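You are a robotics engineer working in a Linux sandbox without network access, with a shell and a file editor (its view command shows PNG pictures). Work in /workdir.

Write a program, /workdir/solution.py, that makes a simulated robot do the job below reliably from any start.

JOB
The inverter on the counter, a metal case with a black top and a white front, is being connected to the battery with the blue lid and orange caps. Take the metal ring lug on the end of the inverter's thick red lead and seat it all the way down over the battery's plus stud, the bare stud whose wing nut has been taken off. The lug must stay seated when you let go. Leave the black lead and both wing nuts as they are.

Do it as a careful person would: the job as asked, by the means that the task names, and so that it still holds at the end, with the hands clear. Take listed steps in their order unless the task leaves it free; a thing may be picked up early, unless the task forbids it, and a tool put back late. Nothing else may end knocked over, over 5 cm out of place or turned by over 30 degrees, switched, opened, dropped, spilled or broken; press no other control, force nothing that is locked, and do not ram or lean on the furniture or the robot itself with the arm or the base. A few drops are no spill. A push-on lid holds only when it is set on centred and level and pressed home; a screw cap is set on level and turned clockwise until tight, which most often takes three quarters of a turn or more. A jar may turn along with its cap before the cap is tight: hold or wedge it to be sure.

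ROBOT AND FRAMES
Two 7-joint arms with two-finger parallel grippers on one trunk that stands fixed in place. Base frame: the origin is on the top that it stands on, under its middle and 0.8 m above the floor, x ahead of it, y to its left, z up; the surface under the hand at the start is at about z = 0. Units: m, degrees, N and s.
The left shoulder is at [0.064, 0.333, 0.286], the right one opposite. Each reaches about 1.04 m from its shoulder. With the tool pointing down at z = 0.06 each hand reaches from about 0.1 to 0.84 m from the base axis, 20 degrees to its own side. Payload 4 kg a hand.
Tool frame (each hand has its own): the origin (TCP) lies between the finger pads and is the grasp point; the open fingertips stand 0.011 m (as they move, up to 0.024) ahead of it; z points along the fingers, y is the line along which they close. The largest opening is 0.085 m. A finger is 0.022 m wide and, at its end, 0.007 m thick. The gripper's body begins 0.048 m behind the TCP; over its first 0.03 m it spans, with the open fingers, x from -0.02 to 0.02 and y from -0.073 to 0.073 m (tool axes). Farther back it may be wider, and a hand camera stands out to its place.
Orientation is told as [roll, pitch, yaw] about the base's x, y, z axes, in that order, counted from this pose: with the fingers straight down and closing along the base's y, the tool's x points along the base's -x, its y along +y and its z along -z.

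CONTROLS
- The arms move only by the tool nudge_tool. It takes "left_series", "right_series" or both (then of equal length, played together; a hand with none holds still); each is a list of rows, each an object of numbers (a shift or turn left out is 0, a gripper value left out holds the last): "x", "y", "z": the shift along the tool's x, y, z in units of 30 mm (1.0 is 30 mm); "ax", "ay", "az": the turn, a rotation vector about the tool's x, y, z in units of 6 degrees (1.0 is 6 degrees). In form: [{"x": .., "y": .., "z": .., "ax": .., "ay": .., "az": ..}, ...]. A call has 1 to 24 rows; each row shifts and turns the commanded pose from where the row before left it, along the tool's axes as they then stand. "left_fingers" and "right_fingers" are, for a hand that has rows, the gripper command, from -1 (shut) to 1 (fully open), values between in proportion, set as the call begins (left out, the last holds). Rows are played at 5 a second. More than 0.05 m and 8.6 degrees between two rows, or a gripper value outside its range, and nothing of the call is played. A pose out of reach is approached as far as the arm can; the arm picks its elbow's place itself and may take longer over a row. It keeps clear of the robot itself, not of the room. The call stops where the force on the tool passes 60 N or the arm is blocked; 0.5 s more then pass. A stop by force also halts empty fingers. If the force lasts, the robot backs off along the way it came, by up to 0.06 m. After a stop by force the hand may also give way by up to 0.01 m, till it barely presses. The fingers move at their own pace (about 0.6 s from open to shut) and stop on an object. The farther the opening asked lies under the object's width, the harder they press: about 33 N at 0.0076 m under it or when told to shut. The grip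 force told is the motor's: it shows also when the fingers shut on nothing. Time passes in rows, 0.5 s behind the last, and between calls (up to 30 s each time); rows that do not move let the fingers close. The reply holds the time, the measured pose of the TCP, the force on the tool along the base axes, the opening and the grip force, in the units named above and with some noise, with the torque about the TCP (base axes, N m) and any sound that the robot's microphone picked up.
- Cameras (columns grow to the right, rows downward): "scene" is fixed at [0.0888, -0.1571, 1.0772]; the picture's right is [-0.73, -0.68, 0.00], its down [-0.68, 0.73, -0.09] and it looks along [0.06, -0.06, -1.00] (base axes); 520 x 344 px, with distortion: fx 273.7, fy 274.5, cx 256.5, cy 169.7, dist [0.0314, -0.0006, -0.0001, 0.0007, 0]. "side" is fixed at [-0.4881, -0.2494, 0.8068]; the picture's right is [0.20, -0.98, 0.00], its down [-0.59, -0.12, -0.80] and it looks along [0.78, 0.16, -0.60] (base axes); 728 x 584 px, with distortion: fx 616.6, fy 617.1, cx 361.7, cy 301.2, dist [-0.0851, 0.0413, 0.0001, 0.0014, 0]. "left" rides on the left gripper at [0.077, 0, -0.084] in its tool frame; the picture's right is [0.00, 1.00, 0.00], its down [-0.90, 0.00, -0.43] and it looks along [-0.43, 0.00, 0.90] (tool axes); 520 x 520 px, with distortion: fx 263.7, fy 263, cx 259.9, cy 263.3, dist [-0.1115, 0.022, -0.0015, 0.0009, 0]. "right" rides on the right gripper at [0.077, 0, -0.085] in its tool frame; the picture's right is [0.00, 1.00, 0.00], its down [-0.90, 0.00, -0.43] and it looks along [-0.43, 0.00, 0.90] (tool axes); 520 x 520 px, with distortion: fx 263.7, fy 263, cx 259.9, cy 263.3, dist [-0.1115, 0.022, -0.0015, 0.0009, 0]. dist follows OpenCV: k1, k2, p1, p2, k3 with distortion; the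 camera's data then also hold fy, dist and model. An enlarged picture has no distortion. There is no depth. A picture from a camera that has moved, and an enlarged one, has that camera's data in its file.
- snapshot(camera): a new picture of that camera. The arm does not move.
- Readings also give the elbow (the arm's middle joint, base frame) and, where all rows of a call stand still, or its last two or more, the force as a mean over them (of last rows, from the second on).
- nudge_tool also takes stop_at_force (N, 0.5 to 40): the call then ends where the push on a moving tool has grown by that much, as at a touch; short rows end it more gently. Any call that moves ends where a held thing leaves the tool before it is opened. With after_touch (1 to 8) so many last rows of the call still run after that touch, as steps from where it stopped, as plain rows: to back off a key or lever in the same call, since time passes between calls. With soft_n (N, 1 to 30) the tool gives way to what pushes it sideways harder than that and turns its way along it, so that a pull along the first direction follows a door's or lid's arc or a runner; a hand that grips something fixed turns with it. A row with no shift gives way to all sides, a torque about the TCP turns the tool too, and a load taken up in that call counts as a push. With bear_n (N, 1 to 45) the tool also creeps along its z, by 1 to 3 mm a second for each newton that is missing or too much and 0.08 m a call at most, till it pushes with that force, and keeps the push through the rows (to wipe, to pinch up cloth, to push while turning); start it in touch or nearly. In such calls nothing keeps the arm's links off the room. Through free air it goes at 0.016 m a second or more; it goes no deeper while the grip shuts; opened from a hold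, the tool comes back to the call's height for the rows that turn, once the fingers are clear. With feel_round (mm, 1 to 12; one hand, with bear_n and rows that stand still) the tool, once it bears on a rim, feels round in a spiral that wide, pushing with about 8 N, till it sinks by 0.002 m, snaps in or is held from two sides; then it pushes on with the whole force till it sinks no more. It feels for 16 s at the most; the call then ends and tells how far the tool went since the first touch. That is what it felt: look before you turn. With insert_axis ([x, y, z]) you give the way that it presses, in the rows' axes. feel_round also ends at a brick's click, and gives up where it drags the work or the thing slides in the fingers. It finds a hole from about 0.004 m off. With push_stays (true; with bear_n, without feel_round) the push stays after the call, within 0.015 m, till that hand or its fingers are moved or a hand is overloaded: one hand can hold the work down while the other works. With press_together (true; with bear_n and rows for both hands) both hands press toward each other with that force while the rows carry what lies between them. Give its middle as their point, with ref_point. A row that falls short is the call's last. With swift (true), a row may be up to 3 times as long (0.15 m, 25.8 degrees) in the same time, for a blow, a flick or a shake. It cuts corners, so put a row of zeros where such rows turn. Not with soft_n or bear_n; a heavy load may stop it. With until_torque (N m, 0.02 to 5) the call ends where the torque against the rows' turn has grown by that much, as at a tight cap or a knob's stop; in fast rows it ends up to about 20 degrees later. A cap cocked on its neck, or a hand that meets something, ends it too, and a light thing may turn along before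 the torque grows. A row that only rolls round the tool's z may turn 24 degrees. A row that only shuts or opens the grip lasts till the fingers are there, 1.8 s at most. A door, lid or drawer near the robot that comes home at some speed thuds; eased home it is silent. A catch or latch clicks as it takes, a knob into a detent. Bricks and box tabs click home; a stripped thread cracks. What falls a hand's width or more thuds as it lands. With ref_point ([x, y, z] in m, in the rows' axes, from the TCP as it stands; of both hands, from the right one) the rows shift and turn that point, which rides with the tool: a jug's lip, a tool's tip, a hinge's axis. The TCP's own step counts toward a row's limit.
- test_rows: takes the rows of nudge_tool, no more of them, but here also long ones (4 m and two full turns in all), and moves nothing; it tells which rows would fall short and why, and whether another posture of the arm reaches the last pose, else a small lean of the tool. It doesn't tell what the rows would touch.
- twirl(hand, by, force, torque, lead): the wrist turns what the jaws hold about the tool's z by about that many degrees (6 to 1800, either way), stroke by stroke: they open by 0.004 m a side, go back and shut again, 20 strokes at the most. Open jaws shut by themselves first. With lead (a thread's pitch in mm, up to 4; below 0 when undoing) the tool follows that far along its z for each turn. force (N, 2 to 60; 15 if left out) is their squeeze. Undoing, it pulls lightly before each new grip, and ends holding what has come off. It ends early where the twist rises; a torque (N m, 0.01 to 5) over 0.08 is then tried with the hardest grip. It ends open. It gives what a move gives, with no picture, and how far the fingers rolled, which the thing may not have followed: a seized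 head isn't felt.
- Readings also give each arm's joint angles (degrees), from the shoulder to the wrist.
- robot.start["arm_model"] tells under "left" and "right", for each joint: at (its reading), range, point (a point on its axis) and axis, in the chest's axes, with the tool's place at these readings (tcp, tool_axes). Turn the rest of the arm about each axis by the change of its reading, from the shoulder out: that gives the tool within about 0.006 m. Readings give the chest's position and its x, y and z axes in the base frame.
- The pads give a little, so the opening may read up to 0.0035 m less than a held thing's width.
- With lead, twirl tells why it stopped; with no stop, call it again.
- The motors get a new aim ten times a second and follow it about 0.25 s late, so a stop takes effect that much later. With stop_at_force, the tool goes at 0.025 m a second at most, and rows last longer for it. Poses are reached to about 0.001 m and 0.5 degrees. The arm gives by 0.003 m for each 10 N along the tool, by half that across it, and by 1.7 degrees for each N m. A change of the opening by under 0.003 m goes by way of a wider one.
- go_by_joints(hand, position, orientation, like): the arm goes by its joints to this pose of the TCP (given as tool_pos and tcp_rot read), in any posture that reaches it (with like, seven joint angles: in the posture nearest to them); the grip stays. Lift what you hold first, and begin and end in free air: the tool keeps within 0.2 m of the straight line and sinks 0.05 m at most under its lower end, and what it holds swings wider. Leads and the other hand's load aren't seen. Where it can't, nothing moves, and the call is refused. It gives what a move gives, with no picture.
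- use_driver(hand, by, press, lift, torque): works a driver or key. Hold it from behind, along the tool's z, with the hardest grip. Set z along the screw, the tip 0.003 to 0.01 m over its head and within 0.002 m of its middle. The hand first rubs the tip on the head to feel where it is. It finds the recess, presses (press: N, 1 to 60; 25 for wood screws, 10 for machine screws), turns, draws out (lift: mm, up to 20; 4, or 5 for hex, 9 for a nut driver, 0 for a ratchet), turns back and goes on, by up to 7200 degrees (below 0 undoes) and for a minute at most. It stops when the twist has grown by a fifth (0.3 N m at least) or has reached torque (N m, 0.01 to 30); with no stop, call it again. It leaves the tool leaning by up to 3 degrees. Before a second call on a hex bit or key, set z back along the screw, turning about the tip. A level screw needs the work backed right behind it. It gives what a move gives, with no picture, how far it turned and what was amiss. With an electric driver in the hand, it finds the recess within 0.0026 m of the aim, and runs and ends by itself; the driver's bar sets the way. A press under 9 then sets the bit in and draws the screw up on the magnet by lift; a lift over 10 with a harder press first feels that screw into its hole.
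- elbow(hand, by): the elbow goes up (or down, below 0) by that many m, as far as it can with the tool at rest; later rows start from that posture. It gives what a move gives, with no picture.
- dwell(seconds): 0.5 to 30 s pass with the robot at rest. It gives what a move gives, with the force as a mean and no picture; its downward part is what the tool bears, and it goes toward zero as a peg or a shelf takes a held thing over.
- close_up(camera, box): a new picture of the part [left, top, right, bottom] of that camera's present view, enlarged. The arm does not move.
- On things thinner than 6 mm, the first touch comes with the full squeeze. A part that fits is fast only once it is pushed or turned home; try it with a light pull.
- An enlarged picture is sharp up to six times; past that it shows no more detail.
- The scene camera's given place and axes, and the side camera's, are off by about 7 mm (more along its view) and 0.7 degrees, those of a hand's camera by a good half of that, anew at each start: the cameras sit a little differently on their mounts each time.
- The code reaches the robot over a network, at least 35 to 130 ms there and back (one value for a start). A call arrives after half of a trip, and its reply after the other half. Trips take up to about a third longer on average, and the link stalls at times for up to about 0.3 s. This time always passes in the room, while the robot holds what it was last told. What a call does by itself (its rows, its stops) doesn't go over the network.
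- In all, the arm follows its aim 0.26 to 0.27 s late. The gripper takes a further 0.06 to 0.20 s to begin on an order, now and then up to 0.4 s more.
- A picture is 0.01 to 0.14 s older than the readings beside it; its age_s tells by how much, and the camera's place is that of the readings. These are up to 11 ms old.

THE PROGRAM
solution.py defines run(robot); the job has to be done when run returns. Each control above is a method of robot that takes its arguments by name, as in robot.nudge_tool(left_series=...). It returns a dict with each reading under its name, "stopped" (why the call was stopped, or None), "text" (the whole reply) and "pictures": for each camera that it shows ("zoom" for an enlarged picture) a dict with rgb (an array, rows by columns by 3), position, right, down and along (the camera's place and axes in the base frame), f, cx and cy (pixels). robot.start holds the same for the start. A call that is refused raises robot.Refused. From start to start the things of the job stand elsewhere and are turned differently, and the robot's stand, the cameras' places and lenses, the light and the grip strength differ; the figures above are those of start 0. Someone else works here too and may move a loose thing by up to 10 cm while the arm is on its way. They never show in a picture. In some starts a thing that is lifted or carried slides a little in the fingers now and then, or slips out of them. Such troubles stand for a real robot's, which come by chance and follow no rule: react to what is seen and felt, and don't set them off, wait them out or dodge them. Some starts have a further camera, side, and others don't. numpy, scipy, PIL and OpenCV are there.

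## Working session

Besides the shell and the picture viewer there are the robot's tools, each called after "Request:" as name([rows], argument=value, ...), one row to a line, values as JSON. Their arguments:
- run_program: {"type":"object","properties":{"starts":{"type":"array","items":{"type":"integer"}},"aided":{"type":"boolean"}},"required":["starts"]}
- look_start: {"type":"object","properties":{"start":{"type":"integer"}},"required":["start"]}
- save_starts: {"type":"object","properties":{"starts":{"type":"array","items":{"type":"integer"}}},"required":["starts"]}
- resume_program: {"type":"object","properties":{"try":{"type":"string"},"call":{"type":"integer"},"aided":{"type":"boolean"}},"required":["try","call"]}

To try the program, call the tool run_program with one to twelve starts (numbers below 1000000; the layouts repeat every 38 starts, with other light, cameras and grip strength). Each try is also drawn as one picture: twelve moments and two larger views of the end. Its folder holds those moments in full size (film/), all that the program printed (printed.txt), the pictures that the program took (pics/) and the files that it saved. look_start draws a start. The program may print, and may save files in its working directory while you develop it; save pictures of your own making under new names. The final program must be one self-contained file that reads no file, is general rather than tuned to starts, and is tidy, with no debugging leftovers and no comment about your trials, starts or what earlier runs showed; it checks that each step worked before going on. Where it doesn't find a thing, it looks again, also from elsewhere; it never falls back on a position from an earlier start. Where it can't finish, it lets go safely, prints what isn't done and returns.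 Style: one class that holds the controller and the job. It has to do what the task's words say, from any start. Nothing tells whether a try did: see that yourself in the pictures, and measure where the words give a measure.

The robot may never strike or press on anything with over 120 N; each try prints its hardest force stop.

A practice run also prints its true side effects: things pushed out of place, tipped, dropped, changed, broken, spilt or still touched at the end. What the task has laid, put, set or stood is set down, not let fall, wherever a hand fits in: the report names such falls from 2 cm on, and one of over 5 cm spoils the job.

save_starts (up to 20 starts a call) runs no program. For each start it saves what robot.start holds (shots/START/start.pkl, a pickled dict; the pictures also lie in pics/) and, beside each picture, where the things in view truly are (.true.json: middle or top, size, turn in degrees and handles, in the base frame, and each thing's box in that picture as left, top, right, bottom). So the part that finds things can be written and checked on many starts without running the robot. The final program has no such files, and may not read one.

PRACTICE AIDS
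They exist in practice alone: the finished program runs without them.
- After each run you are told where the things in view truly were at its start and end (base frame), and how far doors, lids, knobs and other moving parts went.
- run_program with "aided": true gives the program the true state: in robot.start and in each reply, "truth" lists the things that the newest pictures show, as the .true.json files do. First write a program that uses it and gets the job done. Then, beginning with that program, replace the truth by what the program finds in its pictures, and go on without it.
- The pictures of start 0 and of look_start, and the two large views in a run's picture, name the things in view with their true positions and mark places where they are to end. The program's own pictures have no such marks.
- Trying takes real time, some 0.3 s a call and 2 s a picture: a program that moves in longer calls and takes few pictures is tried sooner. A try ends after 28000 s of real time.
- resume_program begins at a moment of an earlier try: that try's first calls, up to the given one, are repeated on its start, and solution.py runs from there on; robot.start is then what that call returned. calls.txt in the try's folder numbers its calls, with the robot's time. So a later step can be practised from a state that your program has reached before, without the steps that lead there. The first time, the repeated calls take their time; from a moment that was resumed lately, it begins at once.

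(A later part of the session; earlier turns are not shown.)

```bash
cd /workdir; sed -n 860,1300p dev/main.py
```

```text
        self.grip(plan.hand, 0.03)
        for pose in plan.route[2:]:
            self.edge_to(plan.hand, pose)
        self.let_go()

    def pick_up(self, plan, lug):
        """Grasps the lug by its sleeve, moving up towards the ring where the lead is in the way."""
        hand = plan.hand
        self.travel(hand, plan.route[3])
        wider = 0.025 * np.tan(np.radians(abs(plan.skew)))
        self.grip(hand, 0.022 + wider)
        for pose in plan.route[2:0:-1]:
            self.move(hand, pose + 0.03 * UP, stop_at_force=12)
        view = self.look(hand, self.sleeve(lug, 0.5), 0.045)
        seen, _ = self.fit(lambda poses: self.lug_likeness(view, poses), lug, [0.012, 0.012, 0.0002, 15, 1, 1])
        seen, score = self.fit_lug([view], seen, [0.003, 0.003, 0.0005, 8, 8, 15])
        self.note("close lug", seen, score)
        if score < 0.45 and self.sight(hand, self.pose(hand), lug[:3]) < RING_RADIUS:
            seen = lug
        elif score < 0.28:
            raise Setback("the lug is no longer where it was")
        sleeve = self.sleeve(seen)
        plan.grasp[:2] += (sleeve - self.sleeve(lug))[:2]
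        for ahead in np.arange(0, 0.012 - plan.ahead, 0.0055):
            grasp = plan.grasp + np.r_[ahead * self.direction(seen[3]), 0, 0, 0]
            self.move(hand, grasp + 0.05 * UP, within=0.001)
            self.sink(hand, grasp + 0.008 * UP, 3, 0.014)
            if self.pose(hand)[2] < grasp[2] + 0.011 and self.feel(hand, grasp - 0.007 * UP, 4):
                self.slide(hand, self.pose(hand) + max(0.0005, 0.1 * wider) * UP, 1)
            self.note("landed", [ahead, self.pose(hand) - grasp], 0)
            if self.pose(hand)[2] < grasp[2] + 0.0015:
                break
        if self.pose(hand)[2] > grasp[2] + 0.005:
            raise Setback("the fingers do not get down beside the lug's sleeve")
        self.grip(hand, 0)
        self.note("grasped", [self.pose(hand), self.state[hand + "_finger_gap"], self.state[hand + "_finger_force"]], 0)
        if not self.holding(hand):
            raise Setback("the fingers did not close on the lug's sleeve")
        plan.grasp = self.pose(hand)
        plan.route[1] = plan.grasp + 0.03 * UP
        self.trail = [plan.grasp]
        across = self.axes(plan.grasp)[:, 1]
        held = np.r_[sleeve - across * ((sleeve - plan.grasp[:3]) @ across), plan.heading, seen[4], 0]
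        held[:3] -= self.axes(held) @ SLEEVE
        plan.hold = self.relative(plan.grasp, held)
        if score < 0.55:
            self.draw_out(plan)

    def draw_out(self, plan):
        """Swings a ring that lies under the other lead out to the side before it is lifted."""
        hand, low = plan.hand, plan.grasp + 0.014 * UP
        self.tow(hand, low)
        for side in (1, -1):
            aside = low + np.r_[0.022 * self.direction(plan.heading + 100 * side), 40 * side, 0, 0]
            way = self.along([low, aside, aside + 0.025 * UP])
            if self.clearance(way).min() > 0.006 and self.strain(hand, way).max() < 1:
                if self.held_lug(hand, plan.hold, otherwise=plan.hold) is not plan.hold:
                    return
                for pose in (low, aside, way[-1], plan.route[1]):
                    self.tow(hand, pose)

    def carry(self, plan, route):
        for pose in route:
            if abs(pose - self.trail[-1]).max() > 0.012:
                self.tow(plan.hand, pose)
                self.trail.append(pose)
                self.note("carry", [self.pose(plan.hand), self.state[plan.hand + "_ft_force"]], 0)

    def held_lug(self, hand, hold, place=None, within=None, otherwise=None):
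        """Measures how the lug has slid and turned in the hand; touch may have told the ring's `place` in part."""
        pose = self.pose(hand)
        guess = self.as_pose(pose[:3] + self.axes(pose) @ hold[:3], self.axes(pose) @ self.axes(hold), 0)
        view = self.look(hand, guess[:3], 0.03)
        width = 0.012 if hold[0] < 0 else 1

        def moved(changes):
            poses = guess + changes
            poses[:, :3] = self.sleeve(guess) + np.einsum("nij,nj->ni", self.axes(poses), changes[:, :3] - SLEEVE)
            return poses

        def score(changes, probes):
            poses = moved(changes)
            doubt = np.log1p((changes / [0.004, 0.002, 0.002, 4, 12, 12]) ** 2).sum(1)
            if place is not None:
                doubt = doubt / 3 + (((poses[:, :3] - place) / within) ** 2).sum(1)
            return self.ring_outline(view, poses, probes, width) - 0.015 * doubt

        for spread in ([0.005, 0.002, 0.003, 1, 10, 20], [0.012, 0.003, 0.006, 1, 40, 45]):
            change, _ = self.fit(lambda changes: score(changes, (0.0006, 0.0015)), np.zeros(6), spread)
            change, best = self.fit(lambda changes: score(changes, (0.00015, 0.0004)), change,
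                                    [0.003, 0.002, 0.003, 1, 6, 10])
            self.note("held", moved(change[None])[0], np.r_[best, change[:3] * 1000, change[3:]])
            if best > 0.42:
                return self.relative(pose, moved(change[None])[0])
        if otherwise is None:
            raise Setback("the ring is not seen in the hand")
        return otherwise

    def hooked(self, hand, heading):
        """Tells by a light pull to the side whether the stud is in the ring."""
        pose = self.pose(hand)
        met = self.feel(hand, self.shifted(hand, 0.006 * self.direction(heading + 90)), 4, 0.001)
        self.note("hooked", [met, self.pose(hand) - pose], 0)
        self.slide(hand, pose, 0.002)
        return met

    def ring_at(self, plan, height, lean=3, short=0):
        """The hand's pose with the ring at this height, on the stud's axis or short of it, leaning more if it must."""
        heading = plan.heading + plan.turn
        lug = np.r_[self.stud[:2] - short * self.direction(heading)[:2], height + RING_THICKNESS, heading, lean, 0]
        extra = np.arange(-16, 17, 2)
        poses = np.array([self.holding_pose(lug + [0, 0, 0, 0, pitch, 0], plan.hold, self.pose(plan.hand)[3])
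                          for pitch in extra])
        return poses[np.argmin(np.maximum(self.strain(plan.hand, poses), 0.85) + 0.025 * abs(extra))]

    def bear(self, hand, force, **options):
        down = self.tool_axes(self.pose(hand)).T @ [0, 0, -1]
        self.play(hand, [{}] * 14, bear_n=force, insert_axis=down.tolist(), **options)

    def thread(self, plan):
        """Lowers the ring over the stud, feeling round for it where the ring lands on its tip."""
        hand = plan.hand
        plan.hold = self.held_lug(hand, plan.hold)
        for _ in range(3):
            if self.can_follow(hand, [self.ring_at(plan, STUD_TOP + 0.012, short=short) for short in (0.05, 0)]):
                break
            plan.turn -= 15 * np.sign(self.pose(hand)[3] - self.azimuth(hand, self.stud))
        self.tow(hand, self.ring_at(plan, STUD_TOP + 0.012, short=0.05))
        stud = self.spot_stud(self.look(hand, self.stud, 0.025), self.stud, 0.012, True)
        if np.linalg.norm(stud - self.stud) > 0.0015:
            self.stud = stud
        self.trail.append(self.ring_at(plan, STUD_TOP + 0.012))
        self.tow(hand, self.trail[-1], 0.0015)
        self.note("over", [self.pose(hand) - self.trail[-1], self.state[hand + "_ft_force"]], 0)

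        def depth():
            return self.ring_at(plan, STUD_TOP)[2] - self.pose(hand)[2]

        for tries in range(5):
            plan.hold = self.held_lug(hand, plan.hold)
            self.move(hand, self.ring_at(plan, STUD_TOP + 0.008), step=0.004, within=0.0015)
            met = self.sink(hand, self.ring_at(plan, STUD_TOP - 0.011), 3.5)
            self.note("down", [met, self.pose(hand) - self.ring_at(plan, STUD_TOP), self.state[hand + "_ft_force"]], 0)
            if met and depth() < 0.005:
                if tries:
                    self.bear(hand, 6, feel_round=3)
                    self.note("felt", [self.state["text"][:0], self.state["stopped"], self.pose(hand) - self.ring_at(plan, STUD_TOP)], 0)
                else:
                    plan.hold = self.held_lug(hand, plan.hold, self.stud + [0, 0, RING_THICKNESS], (1, 1, 0.0004))
            if depth() > 0.005 and (self.snapped or self.hooked(hand, plan.heading + plan.turn)):
                self.trail = []
                return
            self.move(hand, self.pose(hand) + (max(depth(), 0) + 0.006) * UP, step=0.004)
        raise Setback("the ring did not go over the stud")

    def snap_on(self, plan):
        """Pushes the ring down on the post, rocking it till it snaps home, and tries it with a light pull."""
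        hand, heard, pull = plan.hand, len(self.sounds), 0
        for lean, give in ((3, 0.005), (7, 0.006), (0, 0.009)):
            if not self.snapped and len(self.sounds) == heard and self.holding(hand):
                self.slide(hand, self.ring_at(plan, POST_TOP + 0.003, lean), 0.003, 1)
                plan.hold = self.held_lug(hand, plan.hold, self.stud, (0.001, 0.001, 1), plan.hold)
                above = self.ring_at(plan, POST_TOP + 0.003, lean)
                self.slide(hand, above, 0.003, 3)
                pull = np.clip(-self.state[hand + "_ft_force"][2], 0, 10)
                flat = POST_TOP + RING_THICKNESS + SLEEVE[2] - (self.axes(above) @ self.sleeve(plan.hold))[2]
                self.slide(hand, np.r_[above[:2], flat - give, above[3:]], 0.004, 2)
                self.note("pushed", [(lean, 0), self.pose(hand) - np.r_[above[:2], flat, above[3:]], pull, self.state[hand + "_ft_force"], self.snapped], 0)
        for _ in range(14):
            lacking = self.state[hand + "_ft_force"][2] + pull + 4
            if self.snapped and lacking > 0:
                rise = np.clip(0.0003 * lacking, 0.0012, 0.004)
                self.slide(hand, self.pose(hand) + rise * UP, 0.001, 2)
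        self.note("pulled", [plan.heading + plan.turn, self.state[hand + "_ft_force"], self.snapped], 0)

    def swivel(self, plan, turn):
        """Turns the loose lug about the stud, and tells whether the arm and the lead allow it all the way."""
        hand = plan.hand

        def load():
            force, torque = self.state[hand + "_ft_force"], self.state[hand + "_ft_torque"]
            return max(np.hypot(*force[:2]) / MAX_SIDE_LOAD, abs(torque[2]) / MAX_TWIST)

        for step in np.linspace(plan.turn, turn, int(abs(turn - plan.turn) / 7) + 2)[1:]:
            if self.snapped:
                break
            before, plan.turn, allowed = plan.turn, step, max(1, load())
            goal = self.ring_at(plan, POST_TOP + 0.003)
            if self.strain(hand, goal[None])[0] > 1 or self.clearance(goal[None])[0] < 0.004 \
                    or self.slide(hand, goal, 0.003, 1) or load() > allowed:
                self.note("no swivel", [plan.heading + step, self.strain(hand, goal[None]), self.clearance(goal[None]), self.state[hand + "_ft_force"], self.state[hand + "_ft_torque"]], 0)
                plan.turn = before
                return False
        return True

    def untried(self, heading):
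        return all(abs(self.wrap(heading - other)) > 9 for other in self.tried)

    def fasten(self, plan):
        """Pushes the ring home and lets go. While it snaps but pops off again, it is tried at a new heading."""
        hand, first, pitch, count = plan.hand, plan.turn, plan.hold[4], len(self.tried)
        side, firm = self.first_side(plan.heading + first), True
        for way in (side, -side):
            free = True
            for turn in first + way * np.arange(0, 141, 20):
                fast = self.snapped and len(self.tried) > count
                if free and firm and not fast and self.untried(plan.heading + turn):
                    heard = len(self.sounds)
                    free = self.swivel(plan, turn)
                    if self.snapped or self.untried(plan.heading + plan.turn):
                        self.tried.append(plan.heading + plan.turn)
                        self.snap_on(plan)
                        firm = len(self.sounds) > heard and abs(plan.hold[4] - pitch) < 18
        if len(self.tried) == count:
            self.tried = []
        if self.snapped:
            self.slide(hand, self.pose(hand) - 0.003 * UP, 0.001)
        else:
            self.bear(hand, 4)
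        for gap in (0.016, 0.035):
            self.grip(hand, gap)
        self.slide(hand, self.pose(hand) + 0.04 * UP, 0.004)
        self.let_go()

    def lug_on_stud(self, hand):
        """The pose of a lug whose ring is on the stud, seen from two sides, or None."""
        self.grip(hand, 0.06)
        views = []
        for twist in (-45, 45):
            self.travel(hand, self.upright(hand, self.stud, TRAVEL - 0.01, twist))
            views.append(self.look(hand, self.stud - [0, 0, 0.012], 0.055))
        tips = [tip for tip in (self.spot_stud(view, self.stud, 0.025) for view in views) if tip is not None]
        if len(tips) == 2 and np.linalg.norm(tips[0] - tips[1]) < 0.002 < np.linalg.norm(np.mean(tips, 0) - self.stud):
            self.stud = np.mean(tips, 0)
        lug, score = self.fit_threaded(views)
        self.note("on stud", lug, score)
        self.play(hand, [{}] * 3)
        return lug if score > 0.34 else None

    def press_home(self, hand, heading):
        """Presses the ring down with a fingertip on either side of the stud; tells whether it lay under them."""
        seated = self.upright(hand, self.stud, POST_TOP + RING_THICKNESS + FINGERTIP, 0)
        seated[3] += (heading - seated[3] + 90) % 180 - 90
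        self.travel(hand, seated + 0.03 * UP)
        self.grip(hand, 0.0115)
        self.sink(hand, seated + 0.003 * UP, 8, 0.004)
        self.feel(hand, seated - 0.004 * UP, 8, 0.001)
        for _ in range(6):
            lacking = PRESS - self.state[hand + "_ft_force"][2]
            if lacking > (10 if self.snapped else 2) and self.pose(hand)[2] > seated[2] - RING_THICKNESS:
                self.slide(hand, self.pose(hand) - min(0.0003 * lacking, 0.003) * UP, 0.001, 2)
        height = self.pose(hand)[2] - seated[2]
        self.note("pressed", [height, self.pose(hand) - seated, self.state[hand + "_ft_force"], self.snapped], 0)
        self.play(hand, [{}] * 8)
        self.slide(hand, self.pose(hand) + 0.012 * UP, 0.0004)
        self.slide(hand, seated + 0.03 * UP, 0.001)
        return height > -RING_THICKNESS / 2

    def grasp_again(self, plan, lug):
        """Takes a fresh grip on a lug that hangs loose on the stud."""
        hand, turns = plan.hand, np.arange(-540, 541, 180)
        place = self.sleeve(lug, 0.95) + [0, 0, FINGERTIP - 0.008]
        grasps = np.array([[*place, lug[3] + turn, 0, 0] for turn in turns])
        costs = 100 * (self.strain(hand, grasps) > 0.9) + turns % 360 / 120
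        for swivel in range(-120, 121, 20):
            costs += self.untried(lug[3] + swivel) * (self.strain(hand, grasps + [0, 0, 0, swivel, 0, 0]) > 1)
        grasp = grasps[costs.argmin()]
        self.travel(hand, grasp + 0.045 * UP)
        self.grip(hand, 0.024)
        self.feel(hand, grasp, 4)
        self.grip(hand, 0)
        self.note("regrasp", [self.pose(hand) - grasp, grasp, self.state[hand + "_finger_gap"]], 0)
        if not self.holding(hand):
            raise Setback("the fingers did not close on the lug's sleeve")
        plan.heading, plan.turn, plan.hold = lug[3], 0, self.relative(self.pose(hand), lug)

    def seat(self, hand):
        """Checks that the ring stays flat on the post with the hand away, and presses it home if it does not."""
        heard, misses = len(self.sounds), 0
        for turn in (0, 45, None):
            lug = self.lug_on_stud(hand)
            normal = np.array([1, 0, 0]) if lug is None else self.axes(lug)[:, 2]
            if self.snapped and lug is not None and lug[2] + RING_RADIUS * np.hypot(*normal[:2]) < POST_TOP + 0.0065:
                return
            if turn is None or misses > (lug is not None) or self.sounds[heard:][-1:] == ["pop"]:
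                break
            misses = 0 if self.press_home(hand, self.bearing(normal) + 90 + turn) else misses + 1
        raise Setback("the ring does not stay down on the post")

    def shove(self, thing, box, key, towards, distance):
        """Slides a box by this distance with shut fingers, pushing on the face behind its point `key`."""
        angle = thing[2] + 90 * round((self.bearing(towards - key) - thing[2]) / 90)
        way, across = self.direction(angle), self.direction(angle + 90)
        depth, width = box.half[::1 if round((angle - thing[2]) / 90) % 2 == 0 else -1]
        middle = self.point_on(thing, 0, 0, box.push_height)
        place = middle - (depth + 0.04) * way + np.clip((key - middle) @ across, 0.02 - width, width - 0.02) * across
        starts = {hand: self.upright(hand, place, place[2], 0) for hand in SHOULDER}
        for pose in starts.values():
            pose[3] += (angle - pose[3] + 90) % 180 - 90
        hand = min(self.free_hands(), key=lambda hand: self.strain(hand, starts[hand][None])[0])
        self.make_room(hand, [place, middle])
        self.travel(hand, starts[hand] + 0.06 * UP)
        self.grip(hand, 0)
        self.move(hand, starts[hand], stop_at_force=8)
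        if not self.feel(hand, self.shifted(hand, 0.05 * way), 4):
            raise Setback("a thing to be eased closer is no longer where it was")
        touch, stroke = self.pose(hand), way + [0, 0, box.lift]
        for _ in range(24):
            moved, force = (self.pose(hand) - touch)[:3], np.linalg.norm(self.state[hand + "_ft_force"])
            step = min(distance - moved @ way, 0.008 if force < 38 else 0.003)
            self.note("  push", [moved, self.state[hand + "_ft_force"]], 0)
            if step < 0.002 or moved[2] > 0.032 or force > MAX_PUSH \
                    or self.slide(hand, self.shifted(hand, step * stroke), 0.002):
                break
        self.slide(hand, self.shifted(hand, -0.035 * way), 0.01)

    def leeway(self, name):
        """How far the battery or the inverter is still to be eased towards the other for the lead to reach."""
        left = {thing: MAX_SHIFT - np.linalg.norm(eased[:2]) for thing, eased in self.eased.items()}
        lacking = self.lead_needed(self.stud) + SLACK - LEAD_LENGTH - 1.15 * left["inverter"] * (name == "battery")
        distance = min(lacking, left[name])
        return distance if distance > 0.006 and abs(self.eased[name][2]) < MAX_TURN else 0

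    def ease(self, name, plan=None):
        """Eases the battery or the inverter closer; a lead that is held is kept taut, so that it cannot get under."""
        box, find = (BATTERY, self.find_battery) if name == "battery" else (INVERTER, self.find_inverter)
        for _ in range(6):
            self.note("lacking", [name, self.lead_needed(self.stud), self.leeway(name), self.eased[name]], 0)
            if not self.leeway(name):
                return
            if plan:
                self.feel(plan.hand, self.ring_at(plan, STUD_TOP + 0.016), 6, 0.004)
                self.note("taut", [self.pose(plan.hand), self.state[plan.hand + "_ft_force"]], 0)
            before, ends = getattr(self, name), [self.stud, self.point_on(self.inverter, *LEAD_EXIT)]
            self.shove(before, box, *(ends if box is BATTERY else ends[::-1]), self.leeway(name))
            find()
            after = getattr(self, name)
            self.eased[name] += self.point_on(after, box.middle, 0, self.wrap(after[2] - before[2])) \
                - self.point_on(before, box.middle, 0)

    def note(self, *what):
        pass

    def let_go(self):
        """Sets a held lug down where it was picked up, and raises the hands upright out of the work."""
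        for hand in SHOULDER:
            if self.holding(hand):
                for pose in self.trail[::-1]:
                    if self.clearance(pose[None])[0] > 0:
                        self.edge_to(hand, pose)
            if self.state[hand + "_finger_force"] > 5:
                self.grip(hand, 0.042)
            way_out = self.pose(hand)[2] < LID_TOP and self.way_up(hand, self.pose(hand)) or []
            for pose in way_out[1:]:
                self.edge_to(hand, pose)
            pose = self.pose(hand)
            if pose[2] < TRAVEL - 0.03:
                self.edge_to(hand, np.r_[pose[:2], TRAVEL - 0.03, pose[3:]])
            if abs(pose[4:]).max() > 5:
                self.edge_to(hand, np.r_[pose[:2], TRAVEL, pose[3], 0, 0])
        self.trail = []

    def prepare(self):
        """Finds the things and makes room and slack where they lack; gives the grasp and the lug's pose."""
        self.find_battery()
        self.find_inverter()
        lug = self.find_lug()
        for _ in range(2):
            if not self.cramped(lug):
                break
            self.drag_out(lug)
            lug = self.find_lug()
        if self.leeway("battery"):
            self.ease("battery")
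            lug = self.find_lug()
        plan, lug = self.plan_grasp(lug, self.grasps)
        if self.leeway("inverter") and plan.hand == self.pusher():
            self.ease("inverter")
            return self.plan_grasp(self.find_lug(), self.grasps)
        return plan, lug

    def bring_over(self, plan):
        """Carries the lug up to the stud, the other hand easing the inverter after it if the lead is too short."""
        self.carry(plan, plan.route[1:-1])
        if self.leeway("inverter") and plan.hand != self.pusher():
            self.ease("inverter", plan)
            self.make_room(plan.hand, [self.stud])
        self.carry(plan, plan.route[-1:])

    def attempt(self):
        lug = self.threaded and self.lug_on_stud(self.threaded.hand)
        if lug is None:
            self.threaded, self.sounds = None, []
            plan, lug = self.prepare()
            self.pick_up(plan, lug)
            self.bring_over(plan)
            self.thread(plan)
            self.threaded = plan
            self.fasten(plan)
        elif not self.snapped:
            self.grasp_again(self.threaded, lug)
            self.fasten(self.threaded)
        self.seat(self.threaded.hand)

    def run(self):
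        for _ in range(ATTEMPTS):
            try:
                self.attempt()
                print("Done: the red lug is seated on the plus stud.")
                return
            except (Setback, self.robot.Refused) as setback:
                reason = setback
                self.note("SETBACK", str(setback), 0)
                self.let_go()
        print(f"Not done: the red lug is not seated on the plus stud, as {reason}.")


def run(robot):
    LugJob(robot).run()
```

View /workdir/runs/073_start1008/film.png

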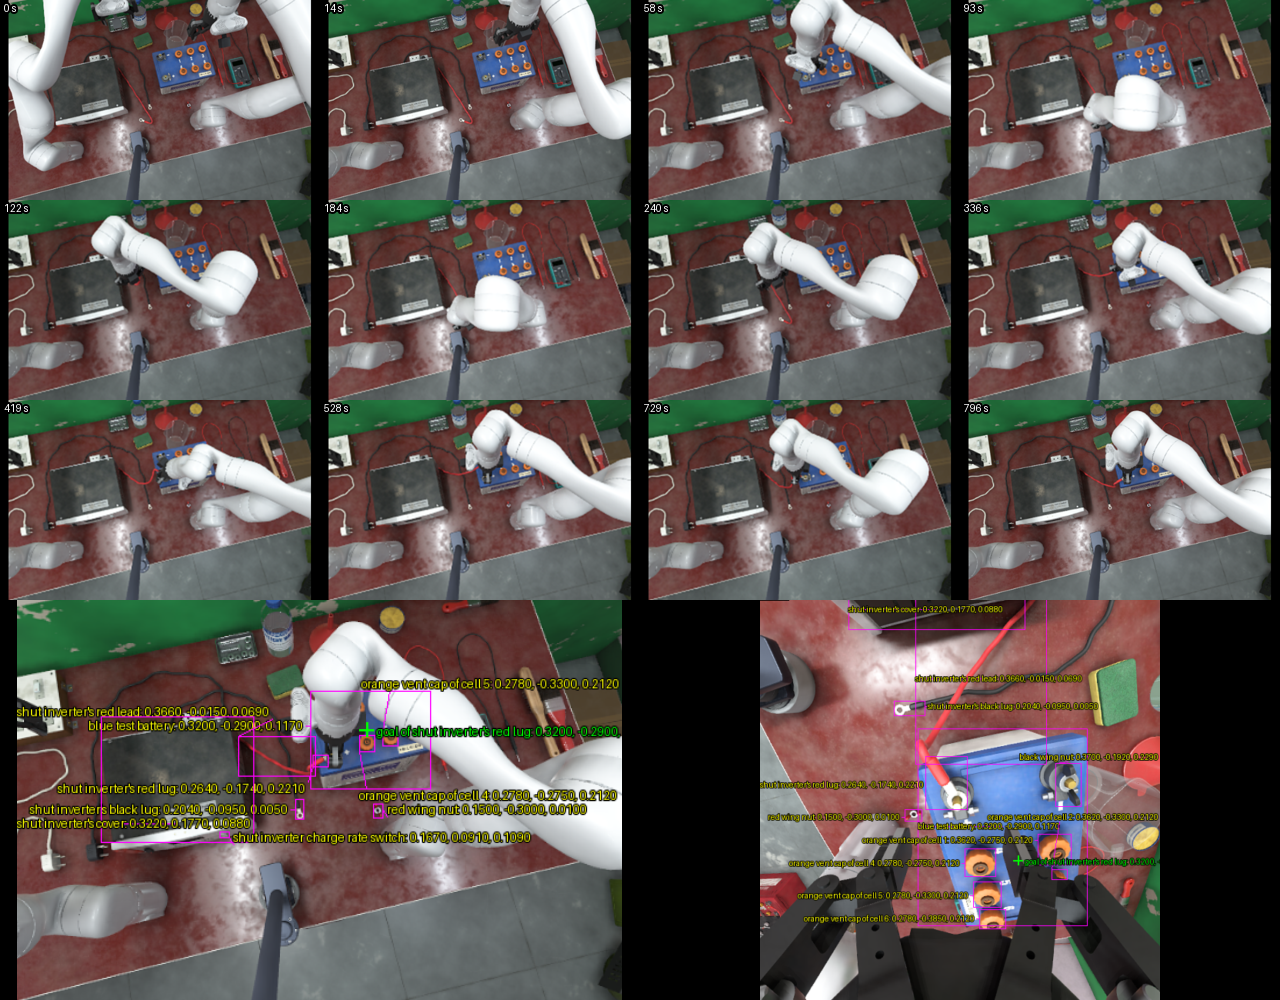

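View /workdir/runs/073_start1013/film.png

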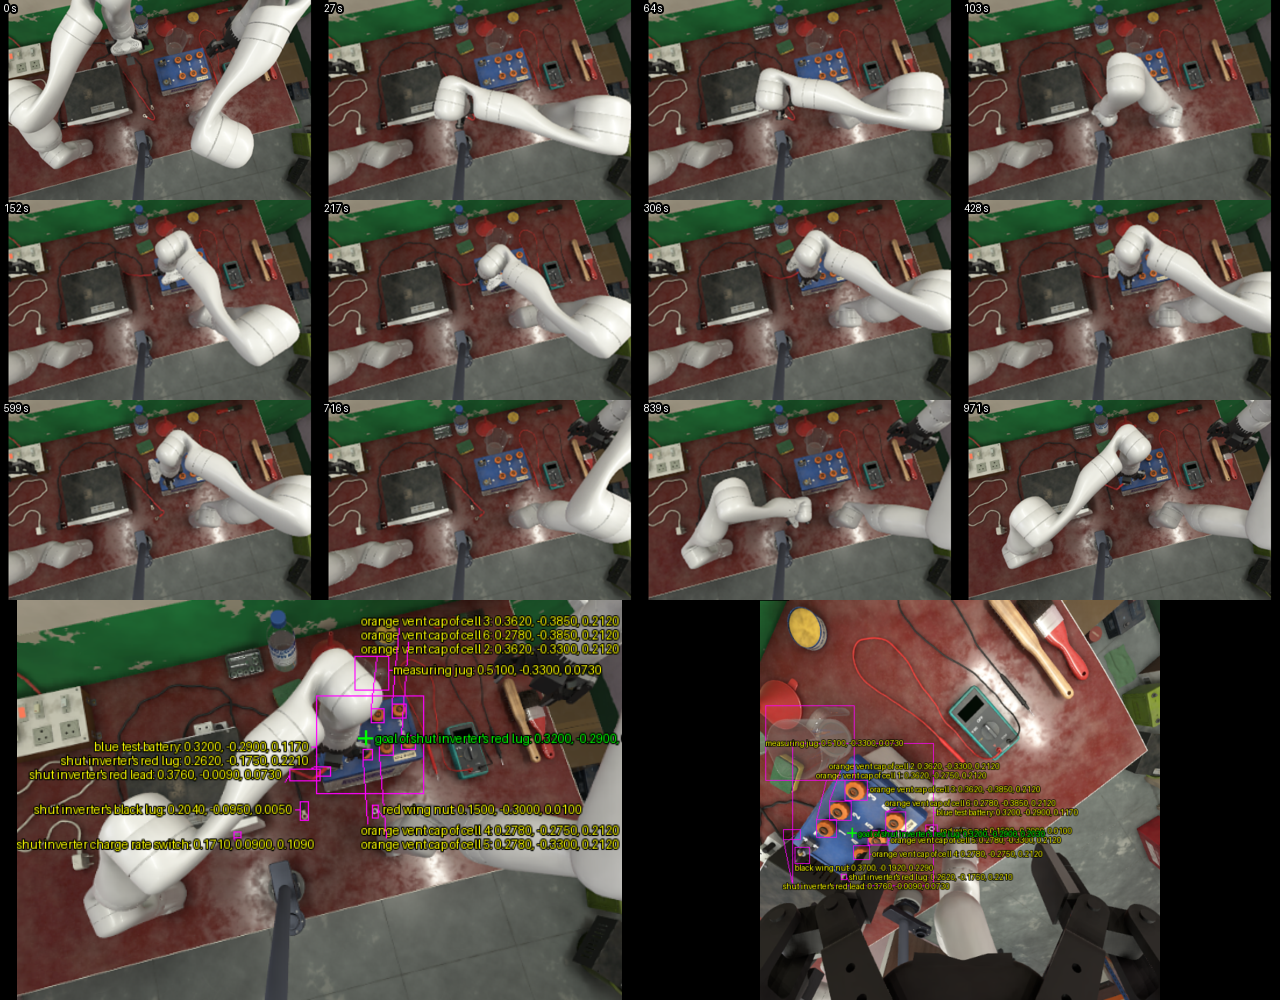

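```bash
cd /workdir; ls runs/073_start1012/pics | grep png | tr '\n' ' '; echo; ls runs/073_start1013/pics | grep png | tr '\n' ' '; echo; sed -n 90,200p runs/073_start1012/calls.txt | cut -c1-220
```

```text
000_left.png 000_right.png 000_scene.png 000_side.png 001_scene.png 002_left.png 003_right.png 010_right.png 011_scene.png 012_left.png 013_right.png 016_left.png 023_right.png 027_zoom.png 029_zoom.png 037_zoom.png 039_zoom.png 042_zoom.png 044_zoom.png 047_zoom.png 049_zoom.png 052_zoom.png 054_zoom.png 065_zoom.png 096_zoom.png 100_zoom.png 104_zoom.png 122_zoom.png 126_zoom.png 131_zoom.png 143_zoom.png 145_zoom.png 176_zoom.png 178_zoom.png 183_zoom.png 185_zoom.png 190_right.png 193_left.png 199_right.png 201_zoom.png 203_zoom.png 205_zoom.png 207_zoom.png 210_right.png 213_zoom.png 215_zoom.png 219_left.png 223_zoom.png 225_zoom.png 228_right.png 231_right.png 233_zoom.png 236_zoom.png 240_right.png 242_zoom.png 244_zoom.png 248_left.png 252_zoom.png 254_zoom.png 256_right.png 259_left.png 264_right.png 268_zoom.png 271_zoom.png 273_zoom.png 275_zoom.png 278_right.png 280_zoom.png 282_zoom.png 288_left.png 293_right.png 297_right.png 299_zoom.png 302_zoom.png 305_right.png 307_zoom.png 309_zoom.png 313_left.png 318_zoom.png 320_zoom.png 323_right.png 327_left.png 331_right.png 333_zoom.png 336_zoom.png 338_zoom.png 340_zoom.png 343_right.png 345_zoom.png 347_zoom.png 351_left.png 356_right.png 358_zoom.png 360_zoom.png 364_right.png 366_zoom.png 368_zoom.png 372_zoom.png 374_zoom.png 378_right.png 380_zoom.png 382_zoom.png 384_zoom.png 387_zoom.png 391_left.png 396_zoom.png 398_zoom.png 400_right.png 403_left.png 408_right.png 410_zoom.png 412_zoom.png 414_zoom.png 416_zoom.png 420_right.png 422_zoom.png 424_zoom.png 428_left.png 431_zoom.png 433_zoom.png 436_right.png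 439_zoom.png 441_zoom.png 443_zoom.png 445_zoom.png 448_right.png 451_zoom.png 453_zoom.png 456_zoom.png 458_zoom.png 461_right.png 466_left.png 469_zoom.png 471_zoom.png 473_right.png 476_left.png 482_right.png 484_zoom.png 486_zoom.png 488_zoom.png 491_zoom.png 494_right.png 496_zoom.png 499_zoom.png 503_left.png 507_right.png 509_zoom.png 511_zoom.png 515_right.png 519_zoom.png 521_zoom.png 524_zoom.png 526_zoom.png 529_right.png 531_zoom.png 533_zoom.png 535_zoom.png 538_zoom.png 543_left.png 548_zoom.png 550_zoom.png 552_right.png 555_left.png 560_right.png 563_zoom.png 565_zoom.png 567_zoom.png 569_zoom.png 572_right.png 575_zoom.png 577_zoom.png 579_zoom.png 581_zoom.png 586_left.png 590_right.png 593_right.png 595_zoom.png 597_zoom.png 600_zoom.png 603_zoom.png 607_right.png 610_zoom.png 612_zoom.png 617_left.png 620_zoom.png 622_zoom.png 624_right.png 627_left.png 632_right.png 635_zoom.png 637_zoom.png 639_zoom.png 641_zoom.png 644_right.png 646_zoom.png 648_zoom.png 652_left.png 655_zoom.png 657_zoom.png 660_right.png 662_zoom.png 664_zoom.png 667_right.png 670_zoom.png 672_zoom.png 676_zoom.png 678_zoom.png 682_right.png 687_left.png 690_zoom.png 692_zoom.png 
000_left.png 000_right.png 000_scene.png 000_side.png 001_scene.png 002_left.png 003_right.png 010_right.png 011_scene.png 012_left.png 013_right.png 017_left.png 025_right.png 028_zoom.png 031_zoom.png 035_zoom.png 038_zoom.png 041_zoom.png 043_zoom.png 046_zoom.png 049_zoom.png 053_zoom.png 055_zoom.png 065_zoom.png 094_zoom.png 099_zoom.png 102_zoom.png 120_zoom.png 129_zoom.png 140_zoom.png 154_zoom.png 165_zoom.png 183_zoom.png 185_zoom.png 212_zoom.png 214_zoom.png 219_zoom.png 221_zoom.png 250_zoom.png 255_zoom.png 259_zoom.png 271_zoom.png 273_zoom.png 299_zoom.png 301_zoom.png 306_zoom.png 308_zoom.png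 340_zoom.png 344_zoom.png 348_zoom.png 360_zoom.png 362_zoom.png 389_zoom.png 391_zoom.png 395_zoom.png 397_zoom.png 401_right.png 404_left.png 410_right.png 412_zoom.png 414_zoom.png 423_zoom.png 425_zoom.png 427_zoom.png 429_zoom.png 431_zoom.png 433_zoom.png 436_zoom.png 438_zoom.png 444_right.png 449_left.png 455_right.png 457_zoom.png 459_zoom.png 464_zoom.png 467_zoom.png 469_zoom.png 476_zoom.png 498_zoom.png 502_zoom.png 505_zoom.png 554_zoom.png 568_zoom.png 570_zoom.png 
90 173.8 s nudge_tool
91 175.0 s nudge_tool
92 176.2 s nudge_tool
93 177.5 s nudge_tool
94 178.7 s nudge_tool
95 179.7 s nudge_tool
96 181.3 s nudge_tool
97 182.1 s nudge_tool
98 183.3 s nudge_tool
99 184.3 s nudge_tool
100 184.4 s close_up
101 188.1 s nudge_tool
102 189.9 s nudge_tool
103 191.5 s nudge_tool
104 191.6 s close_up
105 195.4 s nudge_tool
106 197.0 s nudge_tool
107 198.2 s nudge_tool
108 198.3 s close_up
109 202.2 s nudge_tool
110 203.8 s nudge_tool
111 207.2 s nudge_tool
112 210.0 s nudge_tool
113 211.8 s nudge_tool
114 214.4 s nudge_tool
115 216.4 s nudge_tool
116 218.0 s nudge_tool
117 222.6 s nudge_tool
118 222.6 s close_up
119 226.1 s nudge_tool
120 226.1 s close_up
121 237.2 s nudge_tool
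122 240.0 s nudge_tool
123 241.0 s nudge_tool
124 243.0 s nudge_tool
125 244.6 s nudge_tool
126 246.2 s nudge_tool
127 247.7 s nudge_tool
128 249.3 s nudge_tool
129 250.9 s nudge_tool
130 252.5 s nudge_tool
131 253.7 s nudge_tool
132 255.9 s nudge_tool
133 257.6 s nudge_tool
134 259.4 s nudge_tool
135 261.2 s nudge_tool
136 262.8 s nudge_tool
137 264.2 s nudge_tool
138 265.4 s nudge_tool
139 267.6 s nudge_tool
140 272.6 s nudge_tool
141 274.9 s nudge_tool
142 279.9 s nudge_tool
143 282.7 s nudge_tool
144 284.5 s nudge_tool
145 285.5 s nudge_tool
146 287.1 s nudge_tool
147 287.1 s close_up
148 290.5 s nudge_tool
149 290.6 s close_up
150 299.9 s nudge_tool
151 301.3 s nudge_tool
152 304.6 s nudge_tool
153 304.7 s close_up
154 308.1 s nudge_tool
155 308.2 s close_up
156 319.3 s nudge_tool
157 323.3 s nudge_tool
158 325.7 s nudge_tool
159 325.7 s snapshot
160 327.3 s nudge_tool
161 329.1 s nudge_tool
162 329.2 s snapshot
163 331.4 s nudge_tool
164 332.3 s nudge_tool
165 335.5 s nudge_tool
166 336.9 s nudge_tool
167 336.9 s snapshot
168 340.6 s nudge_tool
169 340.6 s close_up
170 342.0 s nudge_tool
171 342.3 s close_up
172 346.3 s nudge_tool
173 346.4 s close_up
174 347.8 s nudge_tool
175 347.8 s close_up
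176 351.1 s nudge_tool
177 352.5 s nudge_tool
178 352.6 s snapshot
179 356.0 s nudge_tool
180 356.1 s close_up
181 357.5 s nudge_tool
182 357.6 s close_up
183 362.6 s nudge_tool
184 365.6 s nudge_tool
185 367.4 s nudge_tool
186 367.5 s snapshot
187 372.7 s nudge_tool
188 375.1 s nudge_tool
189 375.2 s close_up
190 376.4 s nudge_tool
191 376.5 s close_up
192 382.1 s nudge_tool
193 383.5 s nudge_tool
194 383.5 s snapshot
195 388.5 s nudge_tool
196 389.9 s nudge_tool
197 389.9 s snapshot
198 393.5 s nudge_tool
199 393.6 s close_up
200 395.0 s nudge_tool
```

```bash
cd /workdir; cat dev/mk.sh; ls dev; cat dev/an.py | head -80; cat dev/mp.py
```

```text
#!/bin/sh
cd /workdir && cat dev/main.py dev/wrap.py | sed "s/^ATTEMPTS = 8/ATTEMPTS = ${1:-2}/" > solution.py && python3 -c "import ast;ast.parse(open('solution.py').read())"
an.py
base.py
exp1.py
exp10.py
exp11.py
exp12.py
exp13.py
exp2.py
exp3.py
exp4.py
exp5.py
exp6.py
exp7.py
exp8.py
exp9.py
final.py
final_A.py
final_solution.py
hand.py
lg.sh
lugs.png
m2.py
m_left_0.png
m_left_1.png
m_left_2.png
m_left_3.png
m_right_0.png
m_right_1.png
m_right_2.png
m_right_3.png
m_scene_0.png
m_scene_1.png
m_scene_2.png
m_scene_3.png
m_side_0.png
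m_side_1.png
m_side_2.png
m_side_3.png
main.py
main_A.py
main_v1.py
main_v10.py
main_v2.py
main_v3.py
main_v4.py
main_v5.py
main_v6.py
main_v7.py
main_v8.py
main_v9_sweep.py
mk.sh
mont.py
mp.py
o.png
off.py
pv.py
res.py
sm.sh
sum.py
t1.py
t2.py
tab.py
vis.py
wrap.py
"""an.py run : one or two lines per try"""
import sys,glob,re
for d in sorted(glob.glob(f'/workdir/runs/{sys.argv[1]}*'),key=lambda d:int(d.split('start')[1])):
    out=[]
    for l in open(d+'/log.txt'):
        l=re.sub(r' +',' ',l.strip()).replace('[ ','['); n=l[1:].split()[0].rstrip(']') if l else ''
        m=re.search(r'plan: (\w)\w+ cost (\S+) gap (\S+) grasp \[(.*?)\] flip (\w)\w+ skew (\S+) turn (\S+)',l)
        if m: g=m[4].split(); out.append(f"PLAN {m[1]} c{m[2]} {'F' if m[5]=='T' else 'N'} sk{m[6]} p{float(g[4]):.0f} r{float(g[5]):.0f} t{m[7]}")
        elif 'SETBACK' in l: out.append(f"{n}:SETBACK "+l.split('SETBACK: ')[1][:70].replace(' | 0',''))
        elif 'END' in l: out.append(f"{n}:END "+l.split('END: ')[1].replace(' | 0',''))
        elif 'heard' in l: out.append(l.split('heard: ')[1])
        elif '] stopped' in l: out.append(f"{n}:stop "+l.split('): ')[-1][:40])
        elif ' held:' in l:
            m=re.search(r'\| \[(\S+) .*err \[(.*?)\] \S+ tilt (\d+)',l)
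            if m: out.append(f"h{m[1]}/e{max(abs(float(x)) for x in m[2].split()):.1f}/t{m[3]}")
        elif ' grasped:' in l: out.append('g'+'/'.join(l.split('] ')[-1].split()[:2]))
        elif 'landed:' in l: out.append('L%s/%.0f'%(l.split('landed: ')[1].split()[0],1000*float(l.split('[')[2].split()[2])))
        elif 'down:' in l: out.append('d%.0f'%(1000*float(l.split('[')[2].split()[2])))
        elif 'pushed:' in l:
            m=re.search(r'pushed: \((.*?)\) \[(.*?)\]',l); out.append('p(%s)%.1f'%(m[1].replace(' ',''),1000*float(m[2].split()[2])))
        elif 'pulled:' in l: out.append('@%.0f%s'%(float(l.split('pulled: ')[1].split()[0]),'HOLD' if 'True' in l else ''))
        elif 'no swivel' in l: out.append('noswivel'+l.split('no swivel:')[1][:-4])
        elif 'lacking:' in l and (float(l.split('lacking: ')[1].split()[1])>0.4): w=l.split('lacking: ')[1]; out.append('K'+w[0]+w[w.index(' '):].replace(' | 0',''))
        elif 'over:' in l: out.append('F['+l.split('[')[-1].split(']')[0]+']')
        elif ' tug:' in l: out.append('T['+l.split('[')[-1].split(']')[0]+']')
        elif 'regrasp' in l: out.append('REGRASP')
        elif 'felt:' in l: out.append('felt%.0f'%(1000*float(l.split('[')[-1].split()[2])))
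        elif 'hooked: False' in l: out.append('unhooked')
        elif 'pressed:' in l: out.append('P%.1f'%(1000*float(l.split('pressed: ')[1].split()[0])))
        elif 'on stud' in l: out.append('o'+l.split('| ')[1].split()[0])
        elif re.search(r'\] (close )?lug:',l):
            m=re.search(r'\| (\S+) err \[(.*?)\]',l)
            if m: out.append(f"l{m[1]}/e{max(abs(float(x)) for x in m[2].split()):.0f}")
        elif 'Error' in l or 'File' in l: out.append(l[:120])
        elif 'test:' in l and (not out or out[-1]!='x'): out.append('x')
    print(d.split('/')[-1],' '.join(out))
"""mp.py out cols size rundir n,n,... montage from pics/"""
import sys,glob,cv2,numpy as np
out,cols,size,run=sys.argv[1],int(sys.argv[2]),int(sys.argv[3]),sys.argv[4]; ims=[]
for n in sys.argv[5].split(','):
    f=sorted(glob.glob(f'/workdir/runs/{run}/pics/{int(n):03d}_*.png'))[0]
    im=cv2.resize(cv2.imread(f),(size,size),interpolation=cv2.INTER_AREA); cv2.putText(im,f.split('/')[-1],(3,14),0,0.5,(0,255,255),1); ims.append(im)
while len(ims)%cols: ims.append(np.zeros_like(ims[0]))
cv2.imwrite(out,np.vstack([np.hstack(ims[i:i+cols]) for i in range(0,len(ims),cols)]))
```

```bash
cd /workdir; python3 dev/mp.py /tmp/m.png 4 380 073_start1012 65,96,100,104,122,126,131,143,145,176,178,199; python3 dev/mp.py /tmp/m2.png 5 310 073_start1013 102,120,129,140,154,165,183,185,212,214,219,250,255,259,271,299,306,340,344,348,360,362,389,391,410; cat dev/wrap.py
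```

```text
# ---- development wrapper
import traceback, time, pickle
np.set_printoptions(precision=4, suppress=True, linewidth=220)
class Spy:
    def __init__(s, robot):
        s._r = robot; s.start = robot.start; s.Refused = robot.Refused; s.truth = {}; s.n = 0; s.take(robot.start)
    def take(s, o):
        t = o.get('truth')
        if t:
            for x in (t['things'] if isinstance(t, dict) else t): s.truth[x['name']] = x
    def __getattr__(s, k):
        f = getattr(s._r, k)
        def g(**a):
            o = f(**a); s.n += 1; s.take(o)
            for x in o['text'].split('\n'):
                if x.startswith('heard'): print(f'[{s.n}]', x, file=Dev.log)
            if o.get('stopped') and 'as was asked' not in o['stopped']: print(f'[{s.n}] stopped', o['stopped'][:150], file=Dev.log)
            return o
        return g
class Dev(LugJob):
    log = None
    def note(s, name, what, score):
        t = s.robot.truth; extra = ''
        l, b = t.get("shut inverter's red lug"), t.get('blue test battery')
        if name == 'battery' and b: extra = f"err {(what[:2]-b['centre'][:2])*1000} {s.wrap(what[2]-b['yaw']):.1f}"
        if name == 'stud' and b: extra = f"err {(what[:2]-s.point_on([*b['centre'][:2],b['yaw']],*PLUS)[:2])*1000}"
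        if name == 'plan': what = f"{what['hand']} cost {what['cost']:.1f} gap {what['gap']:.3f} grasp {what['grasp']} flip {what['hold'][0] < 0} skew {what['skew']} turn {what['turn']:.0f}"
        if name in ('lug', 'close lug', 'held', 'on stud') and l:
            c = what[:3] + s.axes(what) @ [-0.0185, 0, 0.0022]
            extra = f"err {np.round((c-l['centre'])*1000,1)} {s.wrap(what[3]-l['yaw']):.1f} tilt {l['tilt']}"
        if name == 'candidates': what = ' '.join(f"{p[:4]}{sc:.2f}" for p, sc in what)
        if name == 'test': what = what.replace('\n', ' ')[:400]
        if isinstance(what, list): what = ' '.join(str(np.round(w, 4) if isinstance(w, (np.ndarray, float)) else w)[:90] for w in what)
        print(f"[{s.robot.n} {s.state['clock']}] {name}: {what} | {np.round(score, 2)} {extra}", file=s.log, flush=True)
    def look(s, hand, target=None, radius=None):
        v = super().look(hand, target, radius)
        import inspect as I
        d = dict(vars(v)); d['rgb'] = np.uint8(d['rgb'])
        s.views.append(dict(n=s.robot.n, who=I.stack()[1].function, hand=hand, view=d, target=target, pose=s.pose(hand), truth=dict(s.robot.truth),
                            inverter=s.inverter, battery=s.battery, stud=s.stud, joints=s.state[hand+'_joint angles']))
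        return v
def run(robot):
    Dev.log = open('log.txt', 'w')
    job = Dev(Spy(robot)); job.views = []
    try:
        job.run()
        l = job.robot.truth.get("shut inverter's red lug")
        job.note('END', f"snapped {job.snapped} {l and (l['centre'], l['yaw'], l['tilt'])}", 0)
    except Exception:
        traceback.print_exc(file=Dev.log); print(traceback.format_exc()[-200:])
    finally:
        pickle.dump(job.views, open('views.pkl', 'wb')); Dev.log.close()
```

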